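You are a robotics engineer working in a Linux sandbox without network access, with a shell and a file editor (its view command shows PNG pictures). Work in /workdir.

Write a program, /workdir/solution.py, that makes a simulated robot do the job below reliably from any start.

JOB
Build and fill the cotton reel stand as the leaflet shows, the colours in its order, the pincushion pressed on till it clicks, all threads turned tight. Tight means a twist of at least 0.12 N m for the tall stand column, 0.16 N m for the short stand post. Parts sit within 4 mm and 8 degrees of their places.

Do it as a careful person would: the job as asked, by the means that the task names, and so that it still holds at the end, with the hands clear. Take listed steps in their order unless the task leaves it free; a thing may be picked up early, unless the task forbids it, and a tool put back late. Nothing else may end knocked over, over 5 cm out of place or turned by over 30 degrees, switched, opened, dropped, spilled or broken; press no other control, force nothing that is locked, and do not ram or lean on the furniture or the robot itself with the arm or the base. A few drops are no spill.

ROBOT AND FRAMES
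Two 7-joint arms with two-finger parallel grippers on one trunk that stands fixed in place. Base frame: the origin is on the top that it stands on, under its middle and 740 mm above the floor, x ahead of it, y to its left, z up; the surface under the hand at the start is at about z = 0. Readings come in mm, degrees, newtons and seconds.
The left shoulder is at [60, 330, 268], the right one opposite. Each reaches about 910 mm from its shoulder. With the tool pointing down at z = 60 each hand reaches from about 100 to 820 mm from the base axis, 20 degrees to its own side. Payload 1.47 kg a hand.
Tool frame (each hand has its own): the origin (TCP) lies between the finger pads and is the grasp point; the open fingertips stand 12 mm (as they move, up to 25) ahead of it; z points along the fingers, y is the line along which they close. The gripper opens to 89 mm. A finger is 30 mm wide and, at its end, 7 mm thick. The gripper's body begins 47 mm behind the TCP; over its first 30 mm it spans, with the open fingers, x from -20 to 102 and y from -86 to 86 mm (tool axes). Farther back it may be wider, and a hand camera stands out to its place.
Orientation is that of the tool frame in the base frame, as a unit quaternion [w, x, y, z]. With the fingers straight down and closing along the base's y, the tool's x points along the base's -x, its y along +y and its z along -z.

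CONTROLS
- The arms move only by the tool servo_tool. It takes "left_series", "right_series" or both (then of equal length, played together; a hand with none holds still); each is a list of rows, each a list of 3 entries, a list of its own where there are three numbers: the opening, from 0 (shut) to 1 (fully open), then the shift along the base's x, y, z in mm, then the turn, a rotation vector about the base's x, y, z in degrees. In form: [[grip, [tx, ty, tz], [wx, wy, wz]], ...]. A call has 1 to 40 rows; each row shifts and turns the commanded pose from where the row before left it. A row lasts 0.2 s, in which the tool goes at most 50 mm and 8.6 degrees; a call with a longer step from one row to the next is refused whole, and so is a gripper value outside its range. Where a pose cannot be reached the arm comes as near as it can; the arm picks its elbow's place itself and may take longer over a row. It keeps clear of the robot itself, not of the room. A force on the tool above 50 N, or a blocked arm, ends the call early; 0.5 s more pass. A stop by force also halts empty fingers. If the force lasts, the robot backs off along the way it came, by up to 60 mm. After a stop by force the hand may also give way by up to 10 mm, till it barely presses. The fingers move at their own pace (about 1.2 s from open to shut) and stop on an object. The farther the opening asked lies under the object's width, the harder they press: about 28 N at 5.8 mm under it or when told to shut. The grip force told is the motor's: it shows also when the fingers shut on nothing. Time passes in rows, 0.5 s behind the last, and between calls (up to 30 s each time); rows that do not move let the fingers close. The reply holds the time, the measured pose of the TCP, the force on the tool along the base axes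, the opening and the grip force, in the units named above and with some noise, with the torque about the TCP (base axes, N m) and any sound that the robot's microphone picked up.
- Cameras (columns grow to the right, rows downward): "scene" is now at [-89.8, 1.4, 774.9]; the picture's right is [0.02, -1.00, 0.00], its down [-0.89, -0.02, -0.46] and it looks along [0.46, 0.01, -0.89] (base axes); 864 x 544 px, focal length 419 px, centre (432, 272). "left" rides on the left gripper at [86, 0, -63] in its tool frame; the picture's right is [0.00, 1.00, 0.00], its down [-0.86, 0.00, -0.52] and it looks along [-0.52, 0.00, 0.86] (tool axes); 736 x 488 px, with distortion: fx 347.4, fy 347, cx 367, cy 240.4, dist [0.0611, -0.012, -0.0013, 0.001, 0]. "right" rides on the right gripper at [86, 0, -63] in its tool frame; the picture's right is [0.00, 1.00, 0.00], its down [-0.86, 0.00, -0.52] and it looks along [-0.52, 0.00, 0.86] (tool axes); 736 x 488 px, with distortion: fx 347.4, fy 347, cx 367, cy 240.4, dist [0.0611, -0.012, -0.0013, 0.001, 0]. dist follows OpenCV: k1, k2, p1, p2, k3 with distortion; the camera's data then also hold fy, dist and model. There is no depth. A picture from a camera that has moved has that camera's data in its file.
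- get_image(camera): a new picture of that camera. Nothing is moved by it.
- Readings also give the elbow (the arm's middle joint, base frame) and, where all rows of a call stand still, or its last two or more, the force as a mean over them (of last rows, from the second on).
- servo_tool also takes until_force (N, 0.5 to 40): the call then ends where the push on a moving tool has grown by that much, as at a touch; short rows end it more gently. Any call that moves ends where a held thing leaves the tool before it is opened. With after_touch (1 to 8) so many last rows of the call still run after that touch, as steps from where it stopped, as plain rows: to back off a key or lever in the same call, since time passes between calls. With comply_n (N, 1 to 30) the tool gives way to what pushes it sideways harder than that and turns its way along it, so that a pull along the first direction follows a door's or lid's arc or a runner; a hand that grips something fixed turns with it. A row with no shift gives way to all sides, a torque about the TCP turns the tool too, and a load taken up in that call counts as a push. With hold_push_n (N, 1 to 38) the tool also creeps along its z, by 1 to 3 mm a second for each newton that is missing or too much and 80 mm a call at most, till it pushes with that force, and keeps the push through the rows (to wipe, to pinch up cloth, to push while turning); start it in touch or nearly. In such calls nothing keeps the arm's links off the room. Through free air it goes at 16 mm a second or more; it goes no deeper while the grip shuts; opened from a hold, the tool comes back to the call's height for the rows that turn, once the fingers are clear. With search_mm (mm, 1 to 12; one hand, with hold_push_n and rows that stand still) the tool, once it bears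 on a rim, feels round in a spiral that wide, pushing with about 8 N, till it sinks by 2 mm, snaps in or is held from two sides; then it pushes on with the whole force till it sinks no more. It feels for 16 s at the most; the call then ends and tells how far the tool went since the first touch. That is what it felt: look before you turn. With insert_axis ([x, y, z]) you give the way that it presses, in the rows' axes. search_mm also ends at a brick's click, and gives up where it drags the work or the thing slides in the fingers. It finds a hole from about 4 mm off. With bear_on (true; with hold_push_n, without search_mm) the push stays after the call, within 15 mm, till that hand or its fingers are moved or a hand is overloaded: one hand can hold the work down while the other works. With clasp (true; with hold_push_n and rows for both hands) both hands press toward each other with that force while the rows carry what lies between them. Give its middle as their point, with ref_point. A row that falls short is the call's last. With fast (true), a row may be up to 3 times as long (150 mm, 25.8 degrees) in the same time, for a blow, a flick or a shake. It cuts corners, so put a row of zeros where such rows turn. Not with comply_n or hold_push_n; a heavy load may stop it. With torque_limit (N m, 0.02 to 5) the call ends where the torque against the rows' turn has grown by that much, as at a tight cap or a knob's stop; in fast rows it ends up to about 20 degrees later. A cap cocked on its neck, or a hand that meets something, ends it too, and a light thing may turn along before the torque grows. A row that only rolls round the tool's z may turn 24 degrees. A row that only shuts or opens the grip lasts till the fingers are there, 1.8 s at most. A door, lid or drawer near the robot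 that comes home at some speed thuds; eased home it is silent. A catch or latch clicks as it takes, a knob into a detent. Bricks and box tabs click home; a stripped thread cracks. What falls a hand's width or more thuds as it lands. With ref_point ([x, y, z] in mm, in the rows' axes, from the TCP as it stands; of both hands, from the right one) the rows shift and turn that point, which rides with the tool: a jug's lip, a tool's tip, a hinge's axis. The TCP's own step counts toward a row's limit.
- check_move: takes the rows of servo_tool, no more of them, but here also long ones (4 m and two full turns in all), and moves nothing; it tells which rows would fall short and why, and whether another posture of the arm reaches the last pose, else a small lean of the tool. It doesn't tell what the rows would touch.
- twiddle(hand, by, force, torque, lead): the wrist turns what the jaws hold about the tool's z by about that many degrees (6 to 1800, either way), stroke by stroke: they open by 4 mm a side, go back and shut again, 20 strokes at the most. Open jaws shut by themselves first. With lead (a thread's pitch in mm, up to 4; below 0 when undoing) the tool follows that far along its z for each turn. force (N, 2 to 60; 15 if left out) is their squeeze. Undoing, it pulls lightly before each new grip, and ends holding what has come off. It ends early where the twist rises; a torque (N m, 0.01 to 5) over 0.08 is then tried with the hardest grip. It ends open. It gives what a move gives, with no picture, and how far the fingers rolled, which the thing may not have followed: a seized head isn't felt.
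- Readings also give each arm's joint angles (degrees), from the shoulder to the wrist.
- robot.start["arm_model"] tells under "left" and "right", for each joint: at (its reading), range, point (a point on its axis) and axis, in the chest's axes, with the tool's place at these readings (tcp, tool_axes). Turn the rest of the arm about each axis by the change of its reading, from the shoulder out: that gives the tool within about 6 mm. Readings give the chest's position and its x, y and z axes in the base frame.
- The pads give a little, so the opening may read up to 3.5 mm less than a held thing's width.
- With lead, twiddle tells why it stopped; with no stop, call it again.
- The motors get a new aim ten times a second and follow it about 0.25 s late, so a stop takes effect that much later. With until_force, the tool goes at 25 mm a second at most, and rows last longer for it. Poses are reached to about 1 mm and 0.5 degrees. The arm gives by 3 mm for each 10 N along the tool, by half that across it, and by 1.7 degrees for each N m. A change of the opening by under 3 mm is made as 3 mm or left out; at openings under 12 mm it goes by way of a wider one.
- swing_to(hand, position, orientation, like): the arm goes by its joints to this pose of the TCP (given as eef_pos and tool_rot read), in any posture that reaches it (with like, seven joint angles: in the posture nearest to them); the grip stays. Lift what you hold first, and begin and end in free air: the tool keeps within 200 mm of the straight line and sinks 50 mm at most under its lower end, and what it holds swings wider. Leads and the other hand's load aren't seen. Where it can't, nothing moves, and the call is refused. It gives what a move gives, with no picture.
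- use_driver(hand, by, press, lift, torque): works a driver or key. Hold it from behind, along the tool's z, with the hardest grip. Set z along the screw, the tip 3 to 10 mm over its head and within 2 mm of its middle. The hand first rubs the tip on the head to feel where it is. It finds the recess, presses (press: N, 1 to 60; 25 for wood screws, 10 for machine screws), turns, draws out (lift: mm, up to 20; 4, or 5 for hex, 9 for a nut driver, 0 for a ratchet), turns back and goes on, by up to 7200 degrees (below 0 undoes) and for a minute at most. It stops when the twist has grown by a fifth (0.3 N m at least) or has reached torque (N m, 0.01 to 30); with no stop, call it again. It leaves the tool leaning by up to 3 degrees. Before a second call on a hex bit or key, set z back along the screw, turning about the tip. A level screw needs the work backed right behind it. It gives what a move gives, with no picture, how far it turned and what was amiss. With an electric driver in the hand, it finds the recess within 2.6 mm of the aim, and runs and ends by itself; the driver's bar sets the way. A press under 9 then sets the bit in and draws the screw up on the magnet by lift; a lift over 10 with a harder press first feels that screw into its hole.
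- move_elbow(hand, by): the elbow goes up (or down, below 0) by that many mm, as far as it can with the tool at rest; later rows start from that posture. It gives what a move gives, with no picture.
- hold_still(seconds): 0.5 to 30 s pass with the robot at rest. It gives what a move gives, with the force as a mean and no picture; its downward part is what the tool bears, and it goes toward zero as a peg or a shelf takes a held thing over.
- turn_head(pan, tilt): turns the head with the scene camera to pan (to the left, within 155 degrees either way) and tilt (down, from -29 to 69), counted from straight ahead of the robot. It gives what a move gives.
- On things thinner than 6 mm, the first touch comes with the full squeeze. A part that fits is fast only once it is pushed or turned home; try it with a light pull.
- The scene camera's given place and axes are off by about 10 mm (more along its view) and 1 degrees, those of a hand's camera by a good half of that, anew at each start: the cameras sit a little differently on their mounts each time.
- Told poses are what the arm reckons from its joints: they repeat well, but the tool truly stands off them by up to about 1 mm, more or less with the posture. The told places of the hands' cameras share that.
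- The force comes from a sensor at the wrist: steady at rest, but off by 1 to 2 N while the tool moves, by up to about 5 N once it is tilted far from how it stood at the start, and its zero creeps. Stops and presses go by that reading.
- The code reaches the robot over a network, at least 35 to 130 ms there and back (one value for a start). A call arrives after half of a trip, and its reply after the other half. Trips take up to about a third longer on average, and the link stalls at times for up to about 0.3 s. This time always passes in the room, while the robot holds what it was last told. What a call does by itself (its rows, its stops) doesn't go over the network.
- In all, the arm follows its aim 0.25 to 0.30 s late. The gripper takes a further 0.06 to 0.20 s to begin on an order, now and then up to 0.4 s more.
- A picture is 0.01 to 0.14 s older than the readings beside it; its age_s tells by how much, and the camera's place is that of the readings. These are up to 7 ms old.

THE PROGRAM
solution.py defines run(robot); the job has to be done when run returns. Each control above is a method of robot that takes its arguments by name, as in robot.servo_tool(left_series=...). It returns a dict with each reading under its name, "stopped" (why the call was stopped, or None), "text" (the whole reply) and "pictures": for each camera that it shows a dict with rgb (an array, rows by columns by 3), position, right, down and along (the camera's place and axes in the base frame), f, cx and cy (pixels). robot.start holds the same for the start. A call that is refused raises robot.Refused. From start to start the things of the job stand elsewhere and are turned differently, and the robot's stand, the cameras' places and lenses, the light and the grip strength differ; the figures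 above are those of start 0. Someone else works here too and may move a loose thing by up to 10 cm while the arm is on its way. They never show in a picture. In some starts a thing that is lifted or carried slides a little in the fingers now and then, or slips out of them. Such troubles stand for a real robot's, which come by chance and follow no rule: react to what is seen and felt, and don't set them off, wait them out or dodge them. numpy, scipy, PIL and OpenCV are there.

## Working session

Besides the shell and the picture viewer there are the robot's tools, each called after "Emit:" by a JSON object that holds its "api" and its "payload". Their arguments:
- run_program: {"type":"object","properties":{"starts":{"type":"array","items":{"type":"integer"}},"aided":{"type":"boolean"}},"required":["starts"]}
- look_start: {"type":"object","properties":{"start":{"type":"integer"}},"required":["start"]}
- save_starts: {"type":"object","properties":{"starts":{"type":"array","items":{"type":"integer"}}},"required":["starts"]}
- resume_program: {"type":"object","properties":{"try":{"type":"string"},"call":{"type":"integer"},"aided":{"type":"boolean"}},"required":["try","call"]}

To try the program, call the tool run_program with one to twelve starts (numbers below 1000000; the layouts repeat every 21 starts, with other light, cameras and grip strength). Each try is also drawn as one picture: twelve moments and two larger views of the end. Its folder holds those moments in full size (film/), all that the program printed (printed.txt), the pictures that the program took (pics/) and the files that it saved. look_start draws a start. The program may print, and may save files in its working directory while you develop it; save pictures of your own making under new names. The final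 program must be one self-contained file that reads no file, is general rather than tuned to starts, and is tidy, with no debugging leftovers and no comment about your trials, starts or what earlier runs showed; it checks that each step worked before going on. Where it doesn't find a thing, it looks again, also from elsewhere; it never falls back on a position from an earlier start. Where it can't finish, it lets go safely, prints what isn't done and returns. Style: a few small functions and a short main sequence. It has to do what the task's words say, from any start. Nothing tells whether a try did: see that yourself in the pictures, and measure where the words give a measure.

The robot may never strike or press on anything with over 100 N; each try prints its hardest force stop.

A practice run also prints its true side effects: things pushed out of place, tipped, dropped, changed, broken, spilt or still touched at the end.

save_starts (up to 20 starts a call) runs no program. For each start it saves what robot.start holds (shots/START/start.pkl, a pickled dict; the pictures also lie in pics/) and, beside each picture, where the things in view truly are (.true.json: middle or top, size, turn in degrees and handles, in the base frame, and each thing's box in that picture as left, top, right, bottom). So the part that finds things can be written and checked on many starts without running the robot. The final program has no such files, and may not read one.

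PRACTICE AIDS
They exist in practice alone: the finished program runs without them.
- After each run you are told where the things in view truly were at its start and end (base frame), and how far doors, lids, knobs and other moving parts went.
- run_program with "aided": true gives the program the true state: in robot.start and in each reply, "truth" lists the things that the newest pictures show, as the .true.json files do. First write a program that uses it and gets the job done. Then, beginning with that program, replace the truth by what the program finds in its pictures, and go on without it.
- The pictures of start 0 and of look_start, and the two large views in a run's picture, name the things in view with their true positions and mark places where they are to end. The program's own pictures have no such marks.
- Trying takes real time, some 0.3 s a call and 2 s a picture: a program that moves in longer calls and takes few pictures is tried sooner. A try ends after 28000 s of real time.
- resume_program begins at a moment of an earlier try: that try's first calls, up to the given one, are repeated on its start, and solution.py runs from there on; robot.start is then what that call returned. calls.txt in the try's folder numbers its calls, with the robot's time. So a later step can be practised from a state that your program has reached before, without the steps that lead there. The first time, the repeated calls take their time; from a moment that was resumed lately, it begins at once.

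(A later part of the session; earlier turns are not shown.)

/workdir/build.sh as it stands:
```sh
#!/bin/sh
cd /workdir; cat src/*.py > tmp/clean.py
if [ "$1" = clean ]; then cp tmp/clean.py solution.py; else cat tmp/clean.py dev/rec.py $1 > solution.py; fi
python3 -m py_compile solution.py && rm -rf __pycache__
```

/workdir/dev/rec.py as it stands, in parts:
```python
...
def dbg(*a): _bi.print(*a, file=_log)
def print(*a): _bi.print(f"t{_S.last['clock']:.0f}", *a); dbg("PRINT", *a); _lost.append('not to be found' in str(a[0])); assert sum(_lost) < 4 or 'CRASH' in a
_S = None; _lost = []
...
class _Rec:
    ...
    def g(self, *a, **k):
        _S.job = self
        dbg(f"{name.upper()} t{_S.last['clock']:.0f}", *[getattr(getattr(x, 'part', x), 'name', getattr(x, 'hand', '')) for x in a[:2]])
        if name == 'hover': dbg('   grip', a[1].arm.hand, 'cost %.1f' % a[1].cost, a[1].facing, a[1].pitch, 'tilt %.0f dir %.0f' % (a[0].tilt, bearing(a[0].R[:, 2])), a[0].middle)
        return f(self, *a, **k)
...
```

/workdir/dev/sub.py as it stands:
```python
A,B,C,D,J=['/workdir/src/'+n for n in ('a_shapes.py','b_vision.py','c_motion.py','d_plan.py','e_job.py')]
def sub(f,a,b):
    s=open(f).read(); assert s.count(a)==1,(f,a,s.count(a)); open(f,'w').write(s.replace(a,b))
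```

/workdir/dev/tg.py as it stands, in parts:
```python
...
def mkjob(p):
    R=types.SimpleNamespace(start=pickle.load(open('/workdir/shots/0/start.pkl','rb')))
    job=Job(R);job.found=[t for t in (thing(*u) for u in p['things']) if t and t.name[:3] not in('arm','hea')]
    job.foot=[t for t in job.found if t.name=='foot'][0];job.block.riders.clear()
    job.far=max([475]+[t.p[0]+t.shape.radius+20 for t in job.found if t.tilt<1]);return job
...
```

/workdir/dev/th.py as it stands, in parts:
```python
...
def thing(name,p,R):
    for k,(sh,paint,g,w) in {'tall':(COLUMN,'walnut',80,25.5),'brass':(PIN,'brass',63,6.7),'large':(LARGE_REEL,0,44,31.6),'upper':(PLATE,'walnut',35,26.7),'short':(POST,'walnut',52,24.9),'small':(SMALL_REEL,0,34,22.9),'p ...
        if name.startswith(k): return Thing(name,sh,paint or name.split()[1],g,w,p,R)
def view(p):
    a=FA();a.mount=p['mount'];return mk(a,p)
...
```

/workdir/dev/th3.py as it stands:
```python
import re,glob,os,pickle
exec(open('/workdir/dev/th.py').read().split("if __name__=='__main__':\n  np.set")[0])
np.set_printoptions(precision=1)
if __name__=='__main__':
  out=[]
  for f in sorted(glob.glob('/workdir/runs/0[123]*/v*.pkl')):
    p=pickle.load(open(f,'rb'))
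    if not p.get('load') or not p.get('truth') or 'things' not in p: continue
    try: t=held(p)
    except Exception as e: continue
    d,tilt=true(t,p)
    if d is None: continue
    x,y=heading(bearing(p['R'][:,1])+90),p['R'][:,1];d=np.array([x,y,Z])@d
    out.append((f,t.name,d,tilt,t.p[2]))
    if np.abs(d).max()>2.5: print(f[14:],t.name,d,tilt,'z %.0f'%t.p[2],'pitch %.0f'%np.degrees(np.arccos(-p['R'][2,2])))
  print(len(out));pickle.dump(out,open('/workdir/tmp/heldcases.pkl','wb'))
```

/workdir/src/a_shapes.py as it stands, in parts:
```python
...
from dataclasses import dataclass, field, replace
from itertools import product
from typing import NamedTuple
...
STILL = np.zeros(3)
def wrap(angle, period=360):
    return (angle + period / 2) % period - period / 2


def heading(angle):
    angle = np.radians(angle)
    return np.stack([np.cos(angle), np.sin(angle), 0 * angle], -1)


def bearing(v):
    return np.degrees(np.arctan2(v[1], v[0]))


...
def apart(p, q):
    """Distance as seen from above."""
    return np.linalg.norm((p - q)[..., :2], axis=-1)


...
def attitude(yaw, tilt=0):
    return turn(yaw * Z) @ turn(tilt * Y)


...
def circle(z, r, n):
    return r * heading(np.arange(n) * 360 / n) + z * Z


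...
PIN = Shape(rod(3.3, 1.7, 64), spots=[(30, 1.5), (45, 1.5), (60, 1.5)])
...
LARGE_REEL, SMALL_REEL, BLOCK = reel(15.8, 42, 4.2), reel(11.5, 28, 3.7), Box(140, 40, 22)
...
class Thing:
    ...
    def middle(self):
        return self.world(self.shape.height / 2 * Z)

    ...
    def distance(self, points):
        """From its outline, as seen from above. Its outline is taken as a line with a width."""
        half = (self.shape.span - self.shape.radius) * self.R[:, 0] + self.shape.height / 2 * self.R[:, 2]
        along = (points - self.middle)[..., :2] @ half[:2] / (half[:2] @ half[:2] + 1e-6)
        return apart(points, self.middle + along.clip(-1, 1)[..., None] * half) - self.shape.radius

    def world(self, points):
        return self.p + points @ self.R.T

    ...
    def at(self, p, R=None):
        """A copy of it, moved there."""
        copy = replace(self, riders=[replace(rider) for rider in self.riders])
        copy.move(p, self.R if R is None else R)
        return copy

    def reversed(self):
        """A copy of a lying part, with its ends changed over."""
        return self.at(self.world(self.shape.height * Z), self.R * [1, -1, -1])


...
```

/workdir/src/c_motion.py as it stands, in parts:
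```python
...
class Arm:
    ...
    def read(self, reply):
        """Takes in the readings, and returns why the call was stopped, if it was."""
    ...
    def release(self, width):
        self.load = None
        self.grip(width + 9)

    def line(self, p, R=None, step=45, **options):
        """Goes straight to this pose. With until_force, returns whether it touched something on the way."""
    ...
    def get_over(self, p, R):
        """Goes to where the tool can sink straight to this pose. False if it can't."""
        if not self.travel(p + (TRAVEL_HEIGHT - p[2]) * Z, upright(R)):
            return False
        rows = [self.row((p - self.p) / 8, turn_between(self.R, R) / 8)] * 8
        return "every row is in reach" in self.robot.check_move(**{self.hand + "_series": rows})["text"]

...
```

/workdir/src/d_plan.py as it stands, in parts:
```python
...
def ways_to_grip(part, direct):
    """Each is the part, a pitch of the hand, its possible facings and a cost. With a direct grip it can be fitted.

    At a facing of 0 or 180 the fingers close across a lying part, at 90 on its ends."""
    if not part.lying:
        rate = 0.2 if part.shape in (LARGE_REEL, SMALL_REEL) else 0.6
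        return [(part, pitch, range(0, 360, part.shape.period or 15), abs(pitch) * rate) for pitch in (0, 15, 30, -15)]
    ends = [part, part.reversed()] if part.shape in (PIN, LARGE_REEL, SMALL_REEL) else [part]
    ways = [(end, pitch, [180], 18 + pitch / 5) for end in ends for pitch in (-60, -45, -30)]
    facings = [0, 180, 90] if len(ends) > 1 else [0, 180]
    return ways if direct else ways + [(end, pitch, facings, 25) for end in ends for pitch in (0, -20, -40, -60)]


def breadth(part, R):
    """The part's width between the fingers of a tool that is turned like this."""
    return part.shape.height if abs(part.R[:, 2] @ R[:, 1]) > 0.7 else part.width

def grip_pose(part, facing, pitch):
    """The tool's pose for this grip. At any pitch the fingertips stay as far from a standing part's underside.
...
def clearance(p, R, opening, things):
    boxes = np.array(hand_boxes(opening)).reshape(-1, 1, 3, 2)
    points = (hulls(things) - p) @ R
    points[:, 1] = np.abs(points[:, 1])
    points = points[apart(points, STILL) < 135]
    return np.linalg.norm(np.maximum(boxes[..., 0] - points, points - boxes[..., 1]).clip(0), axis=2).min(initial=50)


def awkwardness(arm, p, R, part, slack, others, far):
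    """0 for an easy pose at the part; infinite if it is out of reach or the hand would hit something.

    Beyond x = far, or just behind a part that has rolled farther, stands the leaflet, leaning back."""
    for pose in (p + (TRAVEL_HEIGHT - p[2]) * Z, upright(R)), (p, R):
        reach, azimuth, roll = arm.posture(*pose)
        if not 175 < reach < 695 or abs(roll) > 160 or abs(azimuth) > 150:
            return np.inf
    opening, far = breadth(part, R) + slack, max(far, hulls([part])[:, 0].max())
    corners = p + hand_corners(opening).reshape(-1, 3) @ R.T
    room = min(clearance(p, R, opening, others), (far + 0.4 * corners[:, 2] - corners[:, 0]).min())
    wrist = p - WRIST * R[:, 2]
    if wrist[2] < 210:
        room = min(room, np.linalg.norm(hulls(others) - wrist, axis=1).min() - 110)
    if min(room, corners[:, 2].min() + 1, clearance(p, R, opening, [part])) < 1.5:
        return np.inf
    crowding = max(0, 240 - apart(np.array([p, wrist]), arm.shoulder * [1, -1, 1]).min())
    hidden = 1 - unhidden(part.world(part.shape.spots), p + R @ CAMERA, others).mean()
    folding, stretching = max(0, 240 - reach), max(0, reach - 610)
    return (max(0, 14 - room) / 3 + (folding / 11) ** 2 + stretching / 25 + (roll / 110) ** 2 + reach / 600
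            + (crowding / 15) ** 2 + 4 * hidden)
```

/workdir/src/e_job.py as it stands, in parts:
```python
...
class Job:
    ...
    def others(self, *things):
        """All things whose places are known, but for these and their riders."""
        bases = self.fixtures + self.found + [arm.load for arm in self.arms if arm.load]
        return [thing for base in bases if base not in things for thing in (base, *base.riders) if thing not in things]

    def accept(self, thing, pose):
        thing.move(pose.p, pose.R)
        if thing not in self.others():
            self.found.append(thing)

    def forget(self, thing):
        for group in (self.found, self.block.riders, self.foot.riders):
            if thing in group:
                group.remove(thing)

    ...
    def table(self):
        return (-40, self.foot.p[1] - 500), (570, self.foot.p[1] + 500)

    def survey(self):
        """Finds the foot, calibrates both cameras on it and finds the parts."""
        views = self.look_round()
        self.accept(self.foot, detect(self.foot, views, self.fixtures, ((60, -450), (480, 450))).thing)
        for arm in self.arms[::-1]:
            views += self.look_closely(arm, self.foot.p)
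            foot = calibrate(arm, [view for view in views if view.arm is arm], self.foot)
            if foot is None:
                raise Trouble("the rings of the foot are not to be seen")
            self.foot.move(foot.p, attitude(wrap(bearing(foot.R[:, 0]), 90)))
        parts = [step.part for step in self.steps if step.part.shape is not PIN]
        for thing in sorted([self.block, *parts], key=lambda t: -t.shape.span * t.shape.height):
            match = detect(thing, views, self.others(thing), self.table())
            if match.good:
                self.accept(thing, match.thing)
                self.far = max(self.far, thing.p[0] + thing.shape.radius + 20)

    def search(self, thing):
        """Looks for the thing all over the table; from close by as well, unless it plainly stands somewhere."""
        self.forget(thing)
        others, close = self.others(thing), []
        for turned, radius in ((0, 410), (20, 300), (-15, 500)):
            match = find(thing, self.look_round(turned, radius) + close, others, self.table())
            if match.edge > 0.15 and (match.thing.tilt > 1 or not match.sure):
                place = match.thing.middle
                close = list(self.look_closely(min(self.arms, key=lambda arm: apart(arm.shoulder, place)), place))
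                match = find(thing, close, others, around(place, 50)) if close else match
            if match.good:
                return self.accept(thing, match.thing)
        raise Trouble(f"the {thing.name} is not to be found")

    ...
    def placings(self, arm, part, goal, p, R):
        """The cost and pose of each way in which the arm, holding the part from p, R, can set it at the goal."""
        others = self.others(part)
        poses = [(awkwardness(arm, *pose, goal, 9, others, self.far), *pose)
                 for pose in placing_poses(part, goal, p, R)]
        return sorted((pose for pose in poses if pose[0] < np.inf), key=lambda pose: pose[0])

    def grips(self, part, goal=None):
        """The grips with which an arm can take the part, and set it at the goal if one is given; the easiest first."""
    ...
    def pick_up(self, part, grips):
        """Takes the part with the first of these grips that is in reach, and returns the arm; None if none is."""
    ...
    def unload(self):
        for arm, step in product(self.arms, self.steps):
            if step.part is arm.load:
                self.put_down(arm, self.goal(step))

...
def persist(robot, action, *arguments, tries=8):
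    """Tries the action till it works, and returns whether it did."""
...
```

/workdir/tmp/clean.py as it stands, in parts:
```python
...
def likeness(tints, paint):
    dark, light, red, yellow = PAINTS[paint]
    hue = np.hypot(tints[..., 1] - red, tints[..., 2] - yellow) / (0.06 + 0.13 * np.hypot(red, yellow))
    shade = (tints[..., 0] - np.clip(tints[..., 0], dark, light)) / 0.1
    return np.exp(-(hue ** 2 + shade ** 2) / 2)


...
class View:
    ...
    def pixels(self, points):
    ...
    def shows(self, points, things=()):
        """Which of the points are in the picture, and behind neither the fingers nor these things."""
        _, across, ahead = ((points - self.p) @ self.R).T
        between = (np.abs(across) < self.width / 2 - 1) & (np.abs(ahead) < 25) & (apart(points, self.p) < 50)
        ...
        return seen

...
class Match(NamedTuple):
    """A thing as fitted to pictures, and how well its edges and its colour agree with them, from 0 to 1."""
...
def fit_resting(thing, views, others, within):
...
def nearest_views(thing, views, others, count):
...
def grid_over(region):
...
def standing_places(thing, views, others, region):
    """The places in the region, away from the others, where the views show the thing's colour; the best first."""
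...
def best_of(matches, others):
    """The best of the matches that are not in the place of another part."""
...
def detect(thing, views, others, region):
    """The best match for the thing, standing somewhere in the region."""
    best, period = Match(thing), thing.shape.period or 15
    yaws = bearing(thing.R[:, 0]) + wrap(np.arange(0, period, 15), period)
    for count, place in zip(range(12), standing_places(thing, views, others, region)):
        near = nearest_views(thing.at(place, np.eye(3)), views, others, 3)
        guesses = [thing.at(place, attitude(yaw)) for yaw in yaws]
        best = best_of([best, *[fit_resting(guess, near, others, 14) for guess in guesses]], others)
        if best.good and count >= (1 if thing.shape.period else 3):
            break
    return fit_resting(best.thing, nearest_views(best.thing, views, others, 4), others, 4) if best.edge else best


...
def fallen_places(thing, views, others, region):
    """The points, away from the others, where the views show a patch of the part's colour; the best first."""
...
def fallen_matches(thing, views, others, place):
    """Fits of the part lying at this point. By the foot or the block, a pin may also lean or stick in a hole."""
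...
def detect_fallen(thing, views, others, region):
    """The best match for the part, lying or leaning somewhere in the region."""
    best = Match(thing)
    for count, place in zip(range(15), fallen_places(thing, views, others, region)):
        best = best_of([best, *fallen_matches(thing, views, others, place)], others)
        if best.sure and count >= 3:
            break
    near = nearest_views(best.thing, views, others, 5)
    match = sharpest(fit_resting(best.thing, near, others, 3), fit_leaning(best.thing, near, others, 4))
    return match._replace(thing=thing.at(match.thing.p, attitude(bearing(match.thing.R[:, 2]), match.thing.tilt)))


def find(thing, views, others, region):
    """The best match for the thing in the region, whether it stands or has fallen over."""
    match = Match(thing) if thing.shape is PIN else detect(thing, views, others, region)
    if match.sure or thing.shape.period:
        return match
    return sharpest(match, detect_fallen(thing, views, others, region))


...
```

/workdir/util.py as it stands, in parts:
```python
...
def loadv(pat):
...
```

```bash
cd /workdir && python3 - <<'E'
exec(open('dev/sub.py').read())
sub(D,"clearance(p, R, opening, [part])) < 1.5:","clearance(p, R, opening, [part])) < 0.9:")
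E
python3 dev/mc.py /workdir/src 400 | tail -1
cat > dev/e19.py <<'E'


def lay(job, part, middle, way):
    def lying(c, way):
        t = part.at(STILL, attitude(way, 90)); return t.at(np.array([c[0], c[1], t.shape.radius]) - t.middle)
    for k in range(5):
        if part not in job.others(): job.search(part)
        want = lying(middle, way)
        free = [lying(s, w) for s in job.spare for w in (way, way + 180, way + 45, way - 45, way + 90)]
        for rest in [want, want.reversed()] + free:
            goal = rest.at(rest.p + 4 * Z)
            gs = [g for g in job.grips(part) if job.placings(g.arm, g.part, goal, *grip_pose(g.part, g.facing, g.pitch))]
            if gs: break
        else: dbg('NO WAY TO LAY'); return False
        try:
            arm = job.pick_up(part, gs)
            if not arm: continue
            job.rests = lambda arm, goal_: [(rest, p, R) for _, p, R in job.placings(arm, part, goal, arm.p, arm.R)] + [arm.source]
            job.unload()
        except Trouble as t: dbg('lay trouble', t); continue
        finally: job.__dict__.pop('rests', None)
        if apart(part.middle, want.middle) < 2: return True

def experiment(robot):
    job = Job(robot); _S.job = job
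    persist(robot, job.survey)
    spots = grid_over(((150, -240), (430, 400)))[::8, ::8].reshape(-1, 3)
    room = np.min([o.distance(spots) for o in job.others()], 0)
    job.spare = spots[np.argsort(-room.clip(0, 90) + 0.05 * apart(spots, job.foot.p))[:3]]
    S = job.steps; f, b = job.foot, job.block
    def by_foot(part, k):
        ways = sorted(range(0, 360, 15), key=lambda a: -min(min(o.distance(f.p + 105 * heading(a)) for o in job.others(f, part)), 70) + abs(wrap(a - k)) / 30)
        a = ways[0]; return f.p + (88.5 + part.shape.radius) * heading(a), a + 90
    leaf = [u for u in robot.truth or [] if 'leaflet' in u['name']]
    def by_leaflet(part, y):
        cx, cy, yaw = LEAF
        return np.array([cx - 96.5 - part.shape.radius - 1.5 + (y - cy) / np.tan(np.radians(yaw)), y, 0]), yaw
    def by_block(part):
        side = -np.sign(b.R[0, 1]); return b.p + side * (22 + part.shape.radius) * b.R[:, 1], bearing(b.R[:, 0])
    for k, where in eval(PLAN):
        step = S[k]; part = step.part
        c, way = where(part); dbg('TEST', part.name, c, way)
        ok = lay(job, part, c, way); print('laid', part.name, ok, part.middle)
        job.forget(part)
        if part.shape is PIN: print('done', persist(robot, job.do, step, tries=4))
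        else:
            print('fetched', persist(robot, job.fetch, part, part.at(f.p + [40, 40, 20 if part.shape is LARGE_REEL else 113], f.R), tries=4)); persist(robot, job.unload)
    persist(robot, job.leave)
LEAF = (594, 152, -88)
PLAN = "[(5, lambda p: by_leaflet(p, 262)), (11, lambda p: by_foot(p, 180)), (1, by_block), (2, lambda p: by_foot(p, -45)), (12, lambda p: by_leaflet(p, 60))]"
E
./build.sh dev/e19.py
```

```text
fail 17 of 400
```

Emit:
{"api": "run_program", "payload": {"starts": [58], "aided": true}}

```text
start 58: the program ran to its end; ended at 97 s after 71 calls; force stops 0; side effects: none; picture: runs/048_start58/film.png
truly, at the start (base frame, mm): iron stand foot middle [228.0, 130.0, 16.0], turned -90.0 degrees; brass reel pin middle [296.0, 363.0, 37.0], turned 83.0 degrees; brass reel pin middle [292.0, 329.0, 37.0], turned 83.0 degrees; brass reel pin middle [289.0, 295.0, 37.0], turned 83.0 degrees; brass reel pin middle [285.0, 261.0, 37.0], turned 83.0 degrees; large cotton reel middle [199.0, -19.0, 21.0], turned -155.0 degrees; large cotton reel middle [213.0, 286.0, 21.0], turned -87.0 degrees; large cotton reel middle [283.0, 481.0, 21.0], turned 17.0 degrees; large cotton reel middle [106.0, 425.0, 21.0], turned 168.0 degrees; upper tier plate middle [395.0, 167.0, 21.0], turned 180.0 degrees; small cotton reel middle [64.0, 49.0, 14.0], turned 178.0 degrees; small cotton reel middle [284.0, -21.0, 14.0], turned 27.0 degrees; tall stand column middle [352.0, -19.0, 61.0], turned 103.0 degrees; pincushion middle [343.0, -99.0, 18.0], turned -25.0 degrees; reel stand leaflet middle [594.0, 152.0, 133.0], turned -88.0 degrees; pin block middle [291.0, 312.0, 11.0], turned -97.0 degrees
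truly, at the end (base frame, mm): iron stand foot middle [228.0, 130.0, 16.0], turned -90.0 degrees; brass reel pin middle [296.0, 363.0, 37.0], turned 83.0 degrees; brass reel pin middle [292.0, 329.0, 37.0], turned 83.0 degrees; brass reel pin middle [289.0, 295.0, 37.0], turned 83.0 degrees; large cotton reel middle [199.0, -19.0, 21.0], turned -155.0 degrees; large cotton reel middle [213.0, 286.0, 21.0], turned -87.0 degrees; large cotton reel middle [283.0, 481.0, 21.0], turned 17.0 degrees; large cotton reel middle [106.0, 425.0, 21.0], turned 168.0 degrees; upper tier plate middle [395.0, 167.0, 21.0], turned 180.0 degrees; small cotton reel middle [410.0, -187.0, 14.0], turned -75.0 degrees; small cotton reel middle [64.0, 49.0, 14.0], turned 178.0 degrees; small cotton reel middle [284.0, -21.0, 14.0], turned 27.0 degrees; small cotton reel middle [103.0, 239.0, 14.0], turned -165.0 degrees; tall stand column middle [352.0, -19.0, 61.0], turned 103.0 degrees; short stand post middle [218.0, -229.0, 31.0], turned -140.0 degrees; pincushion middle [343.0, -99.0, 18.0], turned -25.0 degrees
t97 CRASH NameError("name 'by_leaflet' is not defined") 1
```

```bash
cd /workdir && sed -i 's/for k, where in eval(PLAN):/for k, where in eval(PLAN, {**globals(), **locals()}):/' dev/e19.py && ./build.sh dev/e19.py
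```

```text
(no output)
```

Emit:
{"api": "run_program", "payload": {"starts": [58], "aided": true}}

```text
start 58: the program ran to its end; ended at 875 s after 509 calls; force stops 0; side effects: none; picture: runs/049_start58/film.png
truly, at the start (base frame, mm): iron stand foot middle [228.0, 130.0, 16.0], turned -90.0 degrees; brass reel pin middle [296.0, 363.0, 37.0], turned 83.0 degrees; brass reel pin middle [292.0, 329.0, 37.0], turned 83.0 degrees; brass reel pin middle [289.0, 295.0, 37.0], turned 83.0 degrees; brass reel pin middle [285.0, 261.0, 37.0], turned 83.0 degrees; large cotton reel middle [199.0, -19.0, 21.0], turned -155.0 degrees; large cotton reel middle [213.0, 286.0, 21.0], turned -87.0 degrees; large cotton reel middle [283.0, 481.0, 21.0], turned 17.0 degrees; large cotton reel middle [106.0, 425.0, 21.0], turned 168.0 degrees; upper tier plate middle [395.0, 167.0, 21.0], turned 180.0 degrees; small cotton reel middle [64.0, 49.0, 14.0], turned 178.0 degrees; small cotton reel middle [284.0, -21.0, 14.0], turned 27.0 degrees; tall stand column middle [352.0, -19.0, 61.0], turned 103.0 degrees; pincushion middle [343.0, -99.0, 18.0], turned -25.0 degrees; reel stand leaflet middle [594.0, 152.0, 133.0], turned -88.0 degrees; pin block middle [291.0, 312.0, 11.0], turned -97.0 degrees
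truly, at the end (base frame, mm): iron stand foot middle [228.0, 130.0, 16.0], turned -90.0 degrees; brass reel pin middle [291.0, 329.0, 37.0], turned 83.0 degrees; brass reel pin middle [273.0, 175.0, 38.0], turned -50.0 degrees; brass reel pin middle [283.0, 261.0, 37.0], turned 83.0 degrees; large cotton reel middle [213.0, 286.0, 21.0], turned -87.0 degrees; large cotton reel middle [283.0, 481.0, 21.0], turned 17.0 degrees; large cotton reel middle [367.0, 336.0, 21.0], turned 145.0 degrees; upper tier plate middle [395.0, 167.0, 21.0], turned 180.0 degrees; small cotton reel middle [149.0, -95.0, 14.0], turned -167.0 degrees; small cotton reel middle [284.0, -21.0, 14.0], turned 27.0 degrees; small cotton reel middle [367.0, 264.0, 14.0], turned -60.0 degrees; tall stand column middle [352.0, -19.0, 61.0], turned 103.0 degrees; short stand post middle [218.0, -229.0, 31.0], turned -140.0 degrees; pincushion middle [343.0, -99.0, 18.0], turned -25.0 degrees
t263 laid large yellow reel True [476.4 262.   15.8]
t417 fetched True
t440 laid small white reel 1 False [103.1 239.4  14. ]
t500 fetched True
t521 laid brass pin 1 False [297.1 362.   37. ]
t649 done True
t649 laid brass pin 2 False [293.1 328.3  37. ]
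t792 done True
t792 laid small white reel 2 False [62.6 49.7 14. ]
t844 fetched True
```

```bash
cd /workdir && grep -E "^(TEST|PUT_DOWN|PRINT|SEARCH|NO WAY|lay)|grip (left|right)|REFUSED|fallen|check" runs/049_start58/log.txt | cut -c1-150
```

```text
TEST large yellow reel [476.4 262.    0. ] -88
   grip left cost 6.5 60 30 tilt 0 dir 0 [106.2 426.3  21. ]
PUT_DOWN t136 left large yellow reel
   grip left cost 7.6 60 30 tilt 0 dir 0 [105.4 425.   21. ]
PUT_DOWN t161 left large yellow reel
   grip left cost 10.6 60 30 tilt 0 dir 0 [105.1 425.4  21. ]
PUT_DOWN t188 left large yellow reel
   grip left cost 15.6 60 30 tilt 0 dir 0 [104.8 426.2  21. ]
PUT_DOWN t214 left large yellow reel
   grip left cost 25.5 90 -20 tilt 90 dir -88 [414.  312.   15.8]
PUT_DOWN t247 left large yellow reel
PRINT laid large yellow reel True [476.4 262.   15.8]
SEARCH t263 large yellow reel
   fallen large yellow reel [476.5 260.4  15.8] tilt 90 dir -87 e0.41 c0.69 true-est [1.5 1.6 0.2] tilt 90 ddir -1
   fallen large yellow reel [477.1 261.1  15.8] tilt 90 dir 92 e0.43 c0.81 true-est [0.9 0.9 0.2] tilt 90 ddir -0
   grip left cost 27.8 90 -40 tilt 90 dir -88 [477.1 261.1  15.8]
PUT_DOWN t366 left large yellow reel
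   grip left cost 9.3 180 -60 tilt 90 dir 120 [402.  372.   15.8]
PRINT fetched True
PUT_DOWN t417 left large yellow reel
TEST small white reel 1 [127.8 129.9   0. ] 270
NO WAY TO LAY
PRINT laid small white reel 1 False [103.1 239.4  14. ]
SEARCH t440 small white reel 1
   grip left cost 8.9 300 30 tilt 0 dir 0 [102.4 240.2  14. ]
PRINT fetched True
PUT_DOWN t500 left small white reel 1
TEST brass pin 1 [265.9 314.4   0. ] -96.81680459814037
NO WAY TO LAY
PRINT laid brass pin 1 False [297.1 362.   37. ]
SEARCH t521 brass pin 1
   fallen brass pin 1 [275.  295.7   3.3] tilt 90 dir 157 e0.62 c0.00 true-est [14.  -0.7 33.7] tilt 0 ddir 16
   fallen brass pin 1 [287.9 295.6  36.8] tilt 2 dir -31 e0.48 c0.33 true-est [ 1.1 -0.6  0.2] tilt 0
   grip left cost 6.3 135 0 tilt 2 dir -31 [287.9 295.6  36.8]
PRINT done True
TEST brass pin 2 [306.8  84.7   0. ] 420
NO WAY TO LAY
PRINT laid brass pin 2 False [293.1 328.3  37. ]
SEARCH t649 brass pin 2
   fallen brass pin 2 [292.7 333.5  46.1] tilt 5 dir 74 e0.54 c0.61 true-est [-1.7 -4.5 -9.1] tilt 0
   fallen brass pin 2 [295.1 362.1  37.9] tilt 2 dir 28 e0.50 c0.64 true-est [ 0.9  0.9 -0.9] tilt 0
   grip left cost 10.0 345 15 tilt 2 dir 28 [295.1 362.1  37.9]
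PRINT done True
TEST small white reel 2 [487.7  60.    0. ] -88
NO WAY TO LAY
PRINT laid small white reel 2 False [62.6 49.7 14. ]
SEARCH t792 small white reel 2
   grip right cost 9.4 60 15 tilt 0 dir 0 [62.1 50.6 14. ]
PRINT fetched True
PUT_DOWN t844 right small white reel 2
```

```bash
cd /workdir && python3 - <<'E'
s=open('dev/e19.py').read()
s=s.replace('''        want = lying(middle, way)
''','''        if not part.lying:
            for rest in [lying(s, w) for s in job.spare for w in range(0, 360, 45)]:
                goal = rest.at(rest.p + 22 * Z)
                gs = [g for g in job.grips(part) if [c for c, *_ in job.placings(g.arm, g.part, goal, *grip_pose(g.part, g.facing, g.pitch)) if c < 8]]
                if gs: break
            arm = job.pick_up(part, gs)
            for _, p, R in job.placings(arm, part, goal, arm.p, arm.R):
                if arm.get_over(p, R): break
            arm.line(p + 40 * Z, R); arm.line(p - 20 * Z, step=3, until_force=3); arm.line(arm.p + 2 * Z); arm.release(part.width + 10); arm.line(arm.p + 40 * Z)
            continue
        want = lying(middle, way)
''')
s=s.replace('PLAN = "[(5, lambda p: by_leaflet(p, 262)), ','PLAN = "[')
open('dev/e19.py','w').write(s)
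E
./build.sh dev/e19.py
```

```text
(no output)
```

Emit:
{"api": "run_program", "payload": {"starts": [58], "aided": true}}

```text
start 58: the program ran to its end; ended at 1796 s after 1001 calls; force stops 0; side effects: none; picture: runs/050_start58/film.png
truly, at the start (base frame, mm): iron stand foot middle [228.0, 130.0, 16.0], turned -90.0 degrees; brass reel pin middle [296.0, 363.0, 37.0], turned 83.0 degrees; brass reel pin middle [292.0, 329.0, 37.0], turned 83.0 degrees; brass reel pin middle [289.0, 295.0, 37.0], turned 83.0 degrees; brass reel pin middle [285.0, 261.0, 37.0], turned 83.0 degrees; large cotton reel middle [199.0, -19.0, 21.0], turned -155.0 degrees; large cotton reel middle [213.0, 286.0, 21.0], turned -87.0 degrees; large cotton reel middle [283.0, 481.0, 21.0], turned 17.0 degrees; large cotton reel middle [106.0, 425.0, 21.0], turned 168.0 degrees; upper tier plate middle [395.0, 167.0, 21.0], turned 180.0 degrees; small cotton reel middle [64.0, 49.0, 14.0], turned 178.0 degrees; small cotton reel middle [284.0, -21.0, 14.0], turned 27.0 degrees; tall stand column middle [352.0, -19.0, 61.0], turned 103.0 degrees; pincushion middle [343.0, -99.0, 18.0], turned -25.0 degrees; reel stand leaflet middle [594.0, 152.0, 133.0], turned -88.0 degrees; pin block middle [291.0, 312.0, 11.0], turned -97.0 degrees
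truly, at the end (base frame, mm): iron stand foot middle [228.0, 130.0, 16.0], turned -90.0 degrees; large cotton reel middle [213.0, 286.0, 21.0], turned -87.0 degrees; large cotton reel middle [283.0, 481.0, 21.0], turned 17.0 degrees; large cotton reel middle [106.0, 425.0, 21.0], turned 168.0 degrees; upper tier plate middle [395.0, 167.0, 21.0], turned 180.0 degrees; small cotton reel middle [410.0, -187.0, 14.0], turned -75.0 degrees; small cotton reel middle [258.0, -96.0, 12.0], turned 30.0 degrees; small cotton reel middle [284.0, -21.0, 14.0], turned 27.0 degrees; small cotton reel middle [367.0, 373.0, 14.0], turned -5.0 degrees; tall stand column middle [352.0, -19.0, 61.0], turned 103.0 degrees; short stand post middle [218.0, -229.0, 31.0], turned -140.0 degrees; pincushion middle [343.0, -99.0, 18.0], turned -25.0 degrees
t268 laid small white reel 1 True [127.7 129.9  11.5]
t455 fetched True
t744 laid brass pin 1 None [414.  312.    3.3]
t870 the brass pin 1 does not go in
t896 the brass pin 1 does not go in
t923 the brass pin 1 does not go in
t970 the brass pin 1 is not in its place
t970 done False
t1148 laid brass pin 2 True [307.1  84.3   3.3]
t1297 the brass pin 2 was not where it had been
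t1306 the brass pin 2 was not where it had been
t1341 done True
t1481 laid small white reel 2 True [487.7  60.   11.5]
t1726 the small white reel 2 was not where it had been
t1757 fetched True
```

```bash
cd /workdir && grep -E "^(TEST|PUT_DOWN|PRINT|SEARCH|NO WAY|lay)|grip (left|right)|REFUSED|fallen|check" runs/050_start58/log.txt | cut -c1-150
```

```text
TEST small white reel 1 [127.7 129.9   0. ] 270
   grip left cost 8.1 285 30 tilt 0 dir 0 [102.8 239.2  14. ]
SEARCH t142 small white reel 1
   fallen small white reel 1 [417.3 313.7  11.5] tilt 90 dir -87 e0.32 c0.54 true-est [-0.3  0.3  0.5] tilt 90 ddir -2
   fallen small white reel 1 [416.8 314.2  11.5] tilt 90 dir 92 e0.39 c0.61 true-est [ 0.2 -0.2  0.5] tilt 90 ddir -1
   grip left cost 25.5 90 -20 tilt 90 dir -88 [416.8 314.2  11.5]
PUT_DOWN t254 left small white reel 1
PRINT laid small white reel 1 True [127.7 129.9  11.5]
SEARCH t268 small white reel 1
   fallen small white reel 1 [124.4 129.2  11.5] tilt 90 dir 92 e0.32 c0.58 true-est [0.6 0.8 0.5] tilt 90 ddir -1
   fallen small white reel 1 [124.6 129.6  11.5] tilt 90 dir -90 e0.37 c0.74 true-est [0.4 0.4 0.5] tilt 90 ddir 1
   grip left cost 28.8 90 -60 tilt 90 dir -90 [124.6 129.6  11.5]
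PUT_DOWN t394 left small white reel 1
   grip left cost 10.3 180 -60 tilt 90 dir 120 [402.  372.   11.5]
PRINT fetched True
PUT_DOWN t455 left small white reel 1
TEST brass pin 1 [265.7 314.3  -0. ] 83.26700881582605
   grip left cost 18.8 180 30 tilt 0 dir 0 [284.8 260.6  37. ]
SEARCH t516 brass pin 1
   fallen brass pin 1 [276.8 299.4   3.3] tilt 90 dir 166 e0.00 c0.00 true-est [12.2 -4.4 33.7] tilt 0 ddir 7
   fallen brass pin 1 [413.2 313.4   3.3] tilt 90 dir 89 e0.50 c0.58 true-est [0.8 0.6 0.7] tilt 90 ddir 0
   fallen brass pin 1 [413.4 314.2   3.3] tilt 90 dir 89 e0.49 c0.64 true-est [ 0.6 -0.2  0.7] tilt 90 ddir 0
   grip left cost 10.1 180 -60 tilt 90 dir 89 [413.4 314.2   3.3]
PUT_DOWN t637 left brass pin 1
   grip left cost 10.9 180 -45 tilt 90 dir 83 [414.  312.    3.3]
PUT_DOWN t670 left brass pin 1
   grip left cost 11.0 180 -60 tilt 90 dir 83 [414.  312.    3.3]
PUT_DOWN t700 left brass pin 1
   grip left cost 11.9 180 -45 tilt 90 dir 83 [414.  312.    3.3]
PUT_DOWN t732 left brass pin 1
PRINT laid brass pin 1 None [414.  312.    3.3]
SEARCH t744 brass pin 1
   fallen brass pin 1 [294.2 359.5  50.2] tilt 27 dir 59 e0.29 c0.30 true-est [  1.8   3.5 -13.2] tilt 0
   fallen brass pin 1 [291.5 371.2  38.1] tilt 19 dir -61 e0.34 c0.26 true-est [ 4.5 -8.2 -1.1] tilt 0
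   grip left cost 5.2 180 0 tilt 19 dir -61 [291.5 371.2  38.1]
PRINT the brass pin 1 does not go in
PRINT the brass pin 1 does not go in
PRINT the brass pin 1 does not go in
PRINT the brass pin 1 is not in its place
PRINT done False
TEST brass pin 2 [307.1  84.3   0. ] 420
   grip left cost 18.8 180 30 tilt 0 dir 0 [289.1 294.4  37. ]
SEARCH t1000 brass pin 2
   fallen brass pin 2 [248.6 181.3  40.2] tilt 8 dir -101 e0.49 c0.86 true-est [ 17.4  -6.3 -16.2] tilt 90
   fallen brass pin 2 [265.6 174.9  23.3] tilt 90 dir -30 e0.46 c0.61 true-est [0.4 0.1 0.7] tilt 90 ddir -1
   grip right cost 27.4 90 -20 tilt 90 dir -30 [265.6 174.9  23.3]
PUT_DOWN t1103 right brass pin 2
   grip right cost 27.4 90 -40 tilt 90 dir -31 [266.4 174.1  23.3]
PUT_DOWN t1134 right brass pin 2
PRINT laid brass pin 2 True [307.1  84.3   3.3]
SEARCH t1148 brass pin 2
   fallen brass pin 2 [306.1  84.    3.3] tilt 90 dir -121 e0.50 c0.50 true-est [0.9 0.  0.7] tilt 90 ddir 1
   fallen brass pin 2 [306.9  85.1   3.3] tilt 90 dir -120 e0.49 c0.66 true-est [ 0.1 -1.1  0.7] tilt 90 ddir -0
   grip left cost 27.0 90 0 tilt 90 dir -120 [306.9  85.1   3.3]
PUT_DOWN t1251 left brass pin 2
   grip left cost 11.2 180 -45 tilt 90 dir -120 [402.  300.    3.3]
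PRINT the brass pin 2 was not where it had been
   grip left cost 10.3 60 15 tilt 0 dir 0 [397.4 315.7  32. ]
PRINT the brass pin 2 was not where it had been
   grip left cost 14.2 45 15 tilt 0 dir 0 [285.4 334.1  32. ]
PRINT done True
TEST small white reel 2 [487.7  60.    0. ] -88
   grip left cost 9.1 30 30 tilt 0 dir 0 [63.  49.1 14. ]
SEARCH t1374 small white reel 2
   fallen small white reel 2 [405.7 311.   11.5] tilt 90 dir 75 e0.38 c0.52 true-est [1.3 2.  1.5] tilt 82 ddir 3
   fallen small white reel 2 [406.4 312.2  11.5] tilt 90 dir 75 e0.34 c0.67 true-est [0.6 0.8 1.5] tilt 82 ddir 3
   grip left cost 25.5 90 -20 tilt 90 dir -105 [406.4 312.2  11.5]
PUT_DOWN t1466 left small white reel 2
PRINT laid small white reel 2 True [487.7  60.   11.5]
SEARCH t1481 small white reel 2
   fallen small white reel 2 [484.5  59.3  11.5] tilt 90 dir -87 e0.36 c0.46 true-est [0.5 0.7 0.5] tilt 90 ddir -1
   fallen small white reel 2 [485.   60.   11.5] tilt 90 dir -89 e0.34 c0.53 true-est [0.  0.  0.5] tilt 90 ddir 1
   grip left cost 27.2 90 -60 tilt 90 dir -89 [485.   60.   11.5]
PUT_DOWN t1601 left small white reel 2
   grip left cost 11.1 180 -45 tilt 90 dir 60 [ 330.  -240.    11.5]
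SEARCH t1646 small white reel 2
   fallen small white reel 2 [ 264.5 -217.4   11.5] tilt 90 dir 49 e0.33 c0.50 true-est [1.5 0.4 0.5] tilt 90 ddir 3
   fallen small white reel 2 [ 264.9 -217.9   11.5] tilt 90 dir 53 e0.40 c0.76 true-est [1.1 0.9 0.5] tilt 90 ddir -1
PRINT the small white reel 2 was not where it had been
   grip left cost 16.1 180 -30 tilt 90 dir 53 [ 264.9 -217.9   11.5]
PRINT fetched True
PUT_DOWN t1757 left small white reel 2
```

```bash
cd /workdir && n=$(awk '/^SEARCH t744/{f=1} f&&/image/{print substr($1,2); c++; if(c==6) exit}' runs/050_start58/log.txt | tr '\n' ' '); echo $n; sed -n 1,12p dev/th.py | cut -c1-220; cat > dev/tf.py <<E
exec(open('/workdir/dev/tg.py').read().split("if __name__=='__main__':\n    d,n,name")[0])
from PIL import Image
fs=[glob.glob(f'/workdir/runs/050_start58/v{int(n):04d}_*.pkl')[0] for n in "$n".split()]
E
```

```text
425 428 431 436 439 442
import sys; sys.path.insert(0,'/workdir'); sys.path.insert(0,'/workdir/dev')
from util import loadv,grid
exec(open('/workdir/dev/tv.py').read().split("if __name__")[0])
def thing(name,p,R):
    for k,(sh,paint,g,w) in {'tall':(COLUMN,'walnut',80,25.5),'brass':(PIN,'brass',63,6.7),'large':(LARGE_REEL,0,44,31.6),'upper':(PLATE,'walnut',35,26.7),'short':(POST,'walnut',52,24.9),'small':(SMALL_REEL,0,34,22.9),'p
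        if name.startswith(k): return Thing(name,sh,paint or name.split()[1],g,w,p,R)
def view(p):
    a=FA();a.mount=p['mount'];return mk(a,p)
KIND = {FOOT: 'iron stand', COLUMN: 'tall', PIN: 'brass', PLATE: 'upper', POST: 'short', CUSHION: 'pincush', LARGE_REEL: 'large', SMALL_REEL: 'small', BLOCK: 'pin block'}
def true(t,p):
    c=t.world(t.shape.height/2*Z);T=[u for u in p['truth'] if u['name'].startswith(KIND[t.shape])]
    if not T: return None,None
```

```bash
cd /workdir && grep -n "def loadv" -A14 util.py | cut -c1-200
```

```text
35:def loadv(pat):
36-    out=[]
37-    for f in sorted(glob.glob(pat)):
38-        p=pickle.load(open(f,'rb'));p['rgb']=cv2.imdecode(np.frombuffer(p.pop('png'),np.uint8),1);p['file']=f;out.append(p)
39-    return out
```

```bash
cd /workdir && cat >> dev/tf.py <<'E'
ps=[loadv(f)[0] for f in fs];V=[view(p) for p in ps];job=mkjob(ps[0])
t=thing('brass pin 1',STILL,attitude(83,90));t=t.at(np.array([414,312,3.3])-t.middle);O=job.others(t)
ims=[]
for p,v in zip(ps,V):
    core=t.world(t.shape.core);px=v.pixels(core)
    print(p['hand'],p['w'],px[4].round(),v.shows(core,O).astype(int),likeness(v.read(v.tints,core[None]),'brass')[0].round(2).tolist(),v.read(v.tints,core[None])[0,4].round(2).tolist())
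    im=p['rgb'].copy();cv2.circle(im,tuple(np.int32(px[4]).tolist()),40,(255,0,255),1);ims.append(cv2.resize(im,None,fx=.6,fy=.6,interpolation=cv2.INTER_AREA))
print([q.round() for _,q in zip(range(8),fallen_places(t,V,O,job.table()))])
print(fit_resting(t,nearest_views(t,V,O,4),O,8)[1:])
Image.fromarray(np.hstack(ims[:3])).save('/workdir/tmp/tf.png')
E
python3 dev/tf.py
```

```text
left 16.1 [149. 361.] [1 1 1 1 1 1 1 1 1] [0.61, 0.26, 0.05, 0.06, 0.08, 0.24, 0.44, 0.35, 0.27] [-0.05999999865889549, 0.11999999731779099, 0.38999998569488525]
left 16.1 [325. 248.] [1 1 1 1 1 1 1 1 1] [0.23, 0.6, 0.87, 0.92, 0.96, 0.87, 0.43, 0.01, 0.09] [-0.3700000047683716, 0.17000000178813934, 0.699999988079071]
left 16.1 [537. 301.] [1 1 1 1 1 1 1 1 1] [0.4, 0.52, 0.43, 0.55, 0.43, 0.1, 0.34, 0.71, 0.82] [-0.20000000298023224, 0.15000000596046448, 0.5400000214576721]
right 88.8 [-125.  533.] [0 0 0 0 0 0 0 0 0] [0.0, 0.0, 0.0, 0.0, 0.0, 0.0, 0.0, 0.0, 0.0] [0.0, 0.0, 0.0]
right 88.8 [-159.  137.] [0 0 0 0 0 0 0 0 0] [0.0, 0.0, 0.0, 0.0, 0.0, 0.0, 0.0, 0.0, 0.0] [0.0, 0.0, 0.0]
right 88.8 [ 347. -162.] [0 0 0 0 0 0 0 0 0] [0.0, 0.0, 0.0, 0.0, 0.0, 0.0, 0.0, 0.0, 0.0] [0.0, 0.0, 0.0]
[array([518.,  65.,  33.]), array([287., 320.,  37.]), array([290., 353.,  37.]), array([293., 305.,  55.]), array([413., 305.,   3.]), array([293., 371.,  25.]), array([296., 338.,  55.]), array([185., 179.,  23.])]
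(np.float64(0.4582160761663047), np.float64(0.3902748976635612))
```

View /workdir/tmp/tf.png

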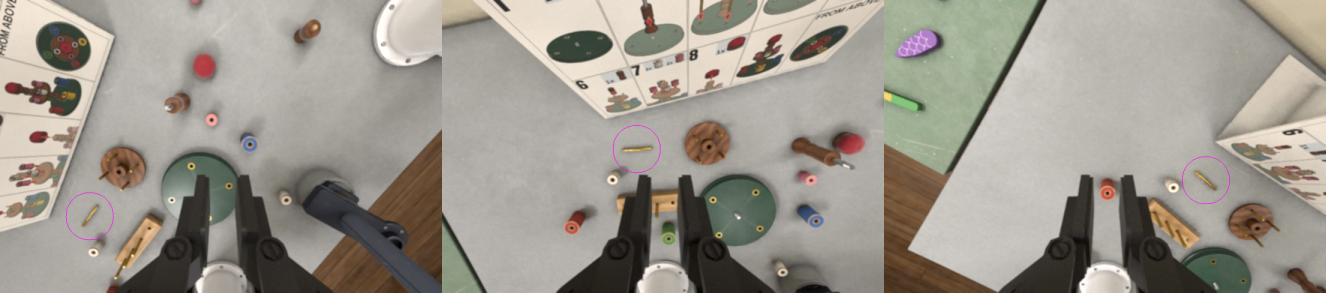

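```bash
cd /workdir && python3 - <<'E'
exec(open('dev/sub.py').read())
sub(B,'''    best = Match(thing)
    for count, place in zip(range(15), fallen_places(thing, views, others, region)):
        best = best_of([best, *fallen_matches(thing, views, others, place)], others)
        if best.sure and count >= 3:
            break
''','''    places = islice(fallen_places(thing, views, others, region), 15)
    best = best_of([Match(thing), *[m for p in places for m in fallen_matches(thing, views, others, p)]], others)
''')
sub(A,'from itertools import product','from itertools import islice, product')
sub(B,'''    """The best match for the thing, standing somewhere in the region."""
''','''    """The best match for the thing, standing somewhere in the region. A pin can't stand by itself."""
    if thing.shape is PIN:
        return Match(thing)
''')
sub(B,"    match = Match(thing) if thing.shape is PIN else detect(thing, views, others, region)","    match = detect(thing, views, others, region)")
sub(B,"for count, place in zip(range(12), standing_places(thing, views, others, region)):","for count, place in enumerate(islice(standing_places(thing, views, others, region), 12)):")
sub(J,"for turned, radius in ((0, 410), (20, 300), (-15, 500)):","for turned, radius, enough in ((0, 410, 0.55), (20, 300, 0.5), (-15, 500, 0)):")
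sub(J,'''            if match.good:
                return self.accept(thing, match.thing)
        raise''','''            if match.good and match.worth > enough:
                return self.accept(thing, match.thing)
        raise''')
E
cat >> dev/tf.py <<'E'
t0=time.time();m=find(t.at(STILL),V,O,job.table());print(m.thing.middle,m.thing.tilt,m[1:],time.time()-t0)
E
python3 dev/tf.py | tail -1; ls dev/*.py | tr '\n' ' '
```

```text
[293.1 357.8  48.3] 27.644002625371158 (np.float64(0.3149583902475126), np.float64(0.2441650910254857)) 15.807326078414917
dev/cal0.py dev/cal1.py dev/cal2.py dev/data.py dev/e1.py dev/e10.py dev/e11.py dev/e12.py dev/e13.py dev/e14.py dev/e15.py dev/e16.py dev/e17.py dev/e18.py dev/e19.py dev/e2.py dev/e3.py dev/e4.py dev/e5.py dev/e6.py dev/e7.py dev/e8.py dev/e9.py dev/hough.py dev/lay.py dev/leaf.py dev/m0.py dev/mc.py dev/mc2.py dev/mkresume.py dev/motion0.py dev/pinstat.py dev/prof.py dev/rec.py dev/sub.py dev/sumlog.py dev/t.py dev/tf.py dev/tf2.py dev/tg.py dev/tg2.py dev/th.py dev/th2.py dev/th3.py dev/th4.py dev/to.py dev/tp.py dev/tq.py dev/track.py dev/tsurv.py dev/tv.py dev/tz.py dev/x_reach.py dev/x_survey.py 
```

```bash
cd /workdir && cat >> dev/tf.py <<'E'
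for q in islice(fallen_places(t,V,O,job.table()),8):
    ms=sorted(fallen_matches(t.at(STILL),V,O,q),key=lambda m:-m.worth)[:2]
    print(q.round(),[(m.thing.middle.round().tolist(),round(m.thing.tilt),round(bearing(m.thing.R[:,2])),round(m.edge,2),round(m.colour,2),round(min(o.distance(m.thing.middle) for o in O if o.grasp),1)) for m in ms])
print([(o.name,o.middle.round().tolist()) for o in O if apart(o.p,t.middle)<140])
E
python3 dev/tf.py | tail -9 | sed 's/np.float64//g'
```

```text
[518.  65.  33.] [([519.0, 86.0, 3.0], 90, 75, (0.15), (0.07), (101.9)), ([516.0, 79.0, 3.0], 90, 93, (0.18), (0.01), (103.3))]
[287. 320.  37.] [([293.0, 330.0, 53.0], 24, 64, (0.43), (0.62), (-1.5)), ([295.0, 325.0, 37.0], 9, 112, (0.35), (0.6), (0.7))]
[290. 353.  37.] [([292.0, 358.0, 48.0], 28, 56, (0.56), (0.75), (3.0)), ([289.0, 353.0, 31.0], 16, 56, (0.53), (0.76), (8.8))]
[293. 305.  55.] [([292.0, 303.0, 54.0], 16, 63, (0.51), (0.69), (5.9)), ([292.0, 303.0, 54.0], 15, 62, (0.5), (0.67), (6.1))]
[413. 305.   3.] [([414.0, 311.0, 3.0], 90, -98, (0.45), (0.39), (65.8)), ([414.0, 311.0, 3.0], 90, -97, (0.45), (0.39), (65.9))]
[293. 371.  25.] [([296.0, 364.0, 36.0], 4, -32, (0.48), (0.56), (-0.3)), ([295.0, 364.0, 38.0], 4, -3, (0.45), (0.58), (-0.4))]
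[296. 338.  55.] [([295.0, 336.0, 53.0], 14, 65, (0.58), (0.51), (4.7)), ([295.0, 336.0, 53.0], 12, 62, (0.56), (0.5), (4.8))]
[185. 179.  23.] [([185.0, 173.0, 28.0], 21, -37, (0.82), (-0.0), (99.8)), ([195.0, 196.0, 23.0], 90, -117, (0.16), (-0.01), (74.7))]
[('pin block', [291.0, 311.0, 11.0]), ('brass pin 2', [289.0, 294.0, 37.0]), ('brass pin 3', [293.0, 328.0, 37.0]), ('brass pin 4', [297.0, 362.0, 37.0]), ('small white reel 1', [366.0, 372.0, 14.0])]
```

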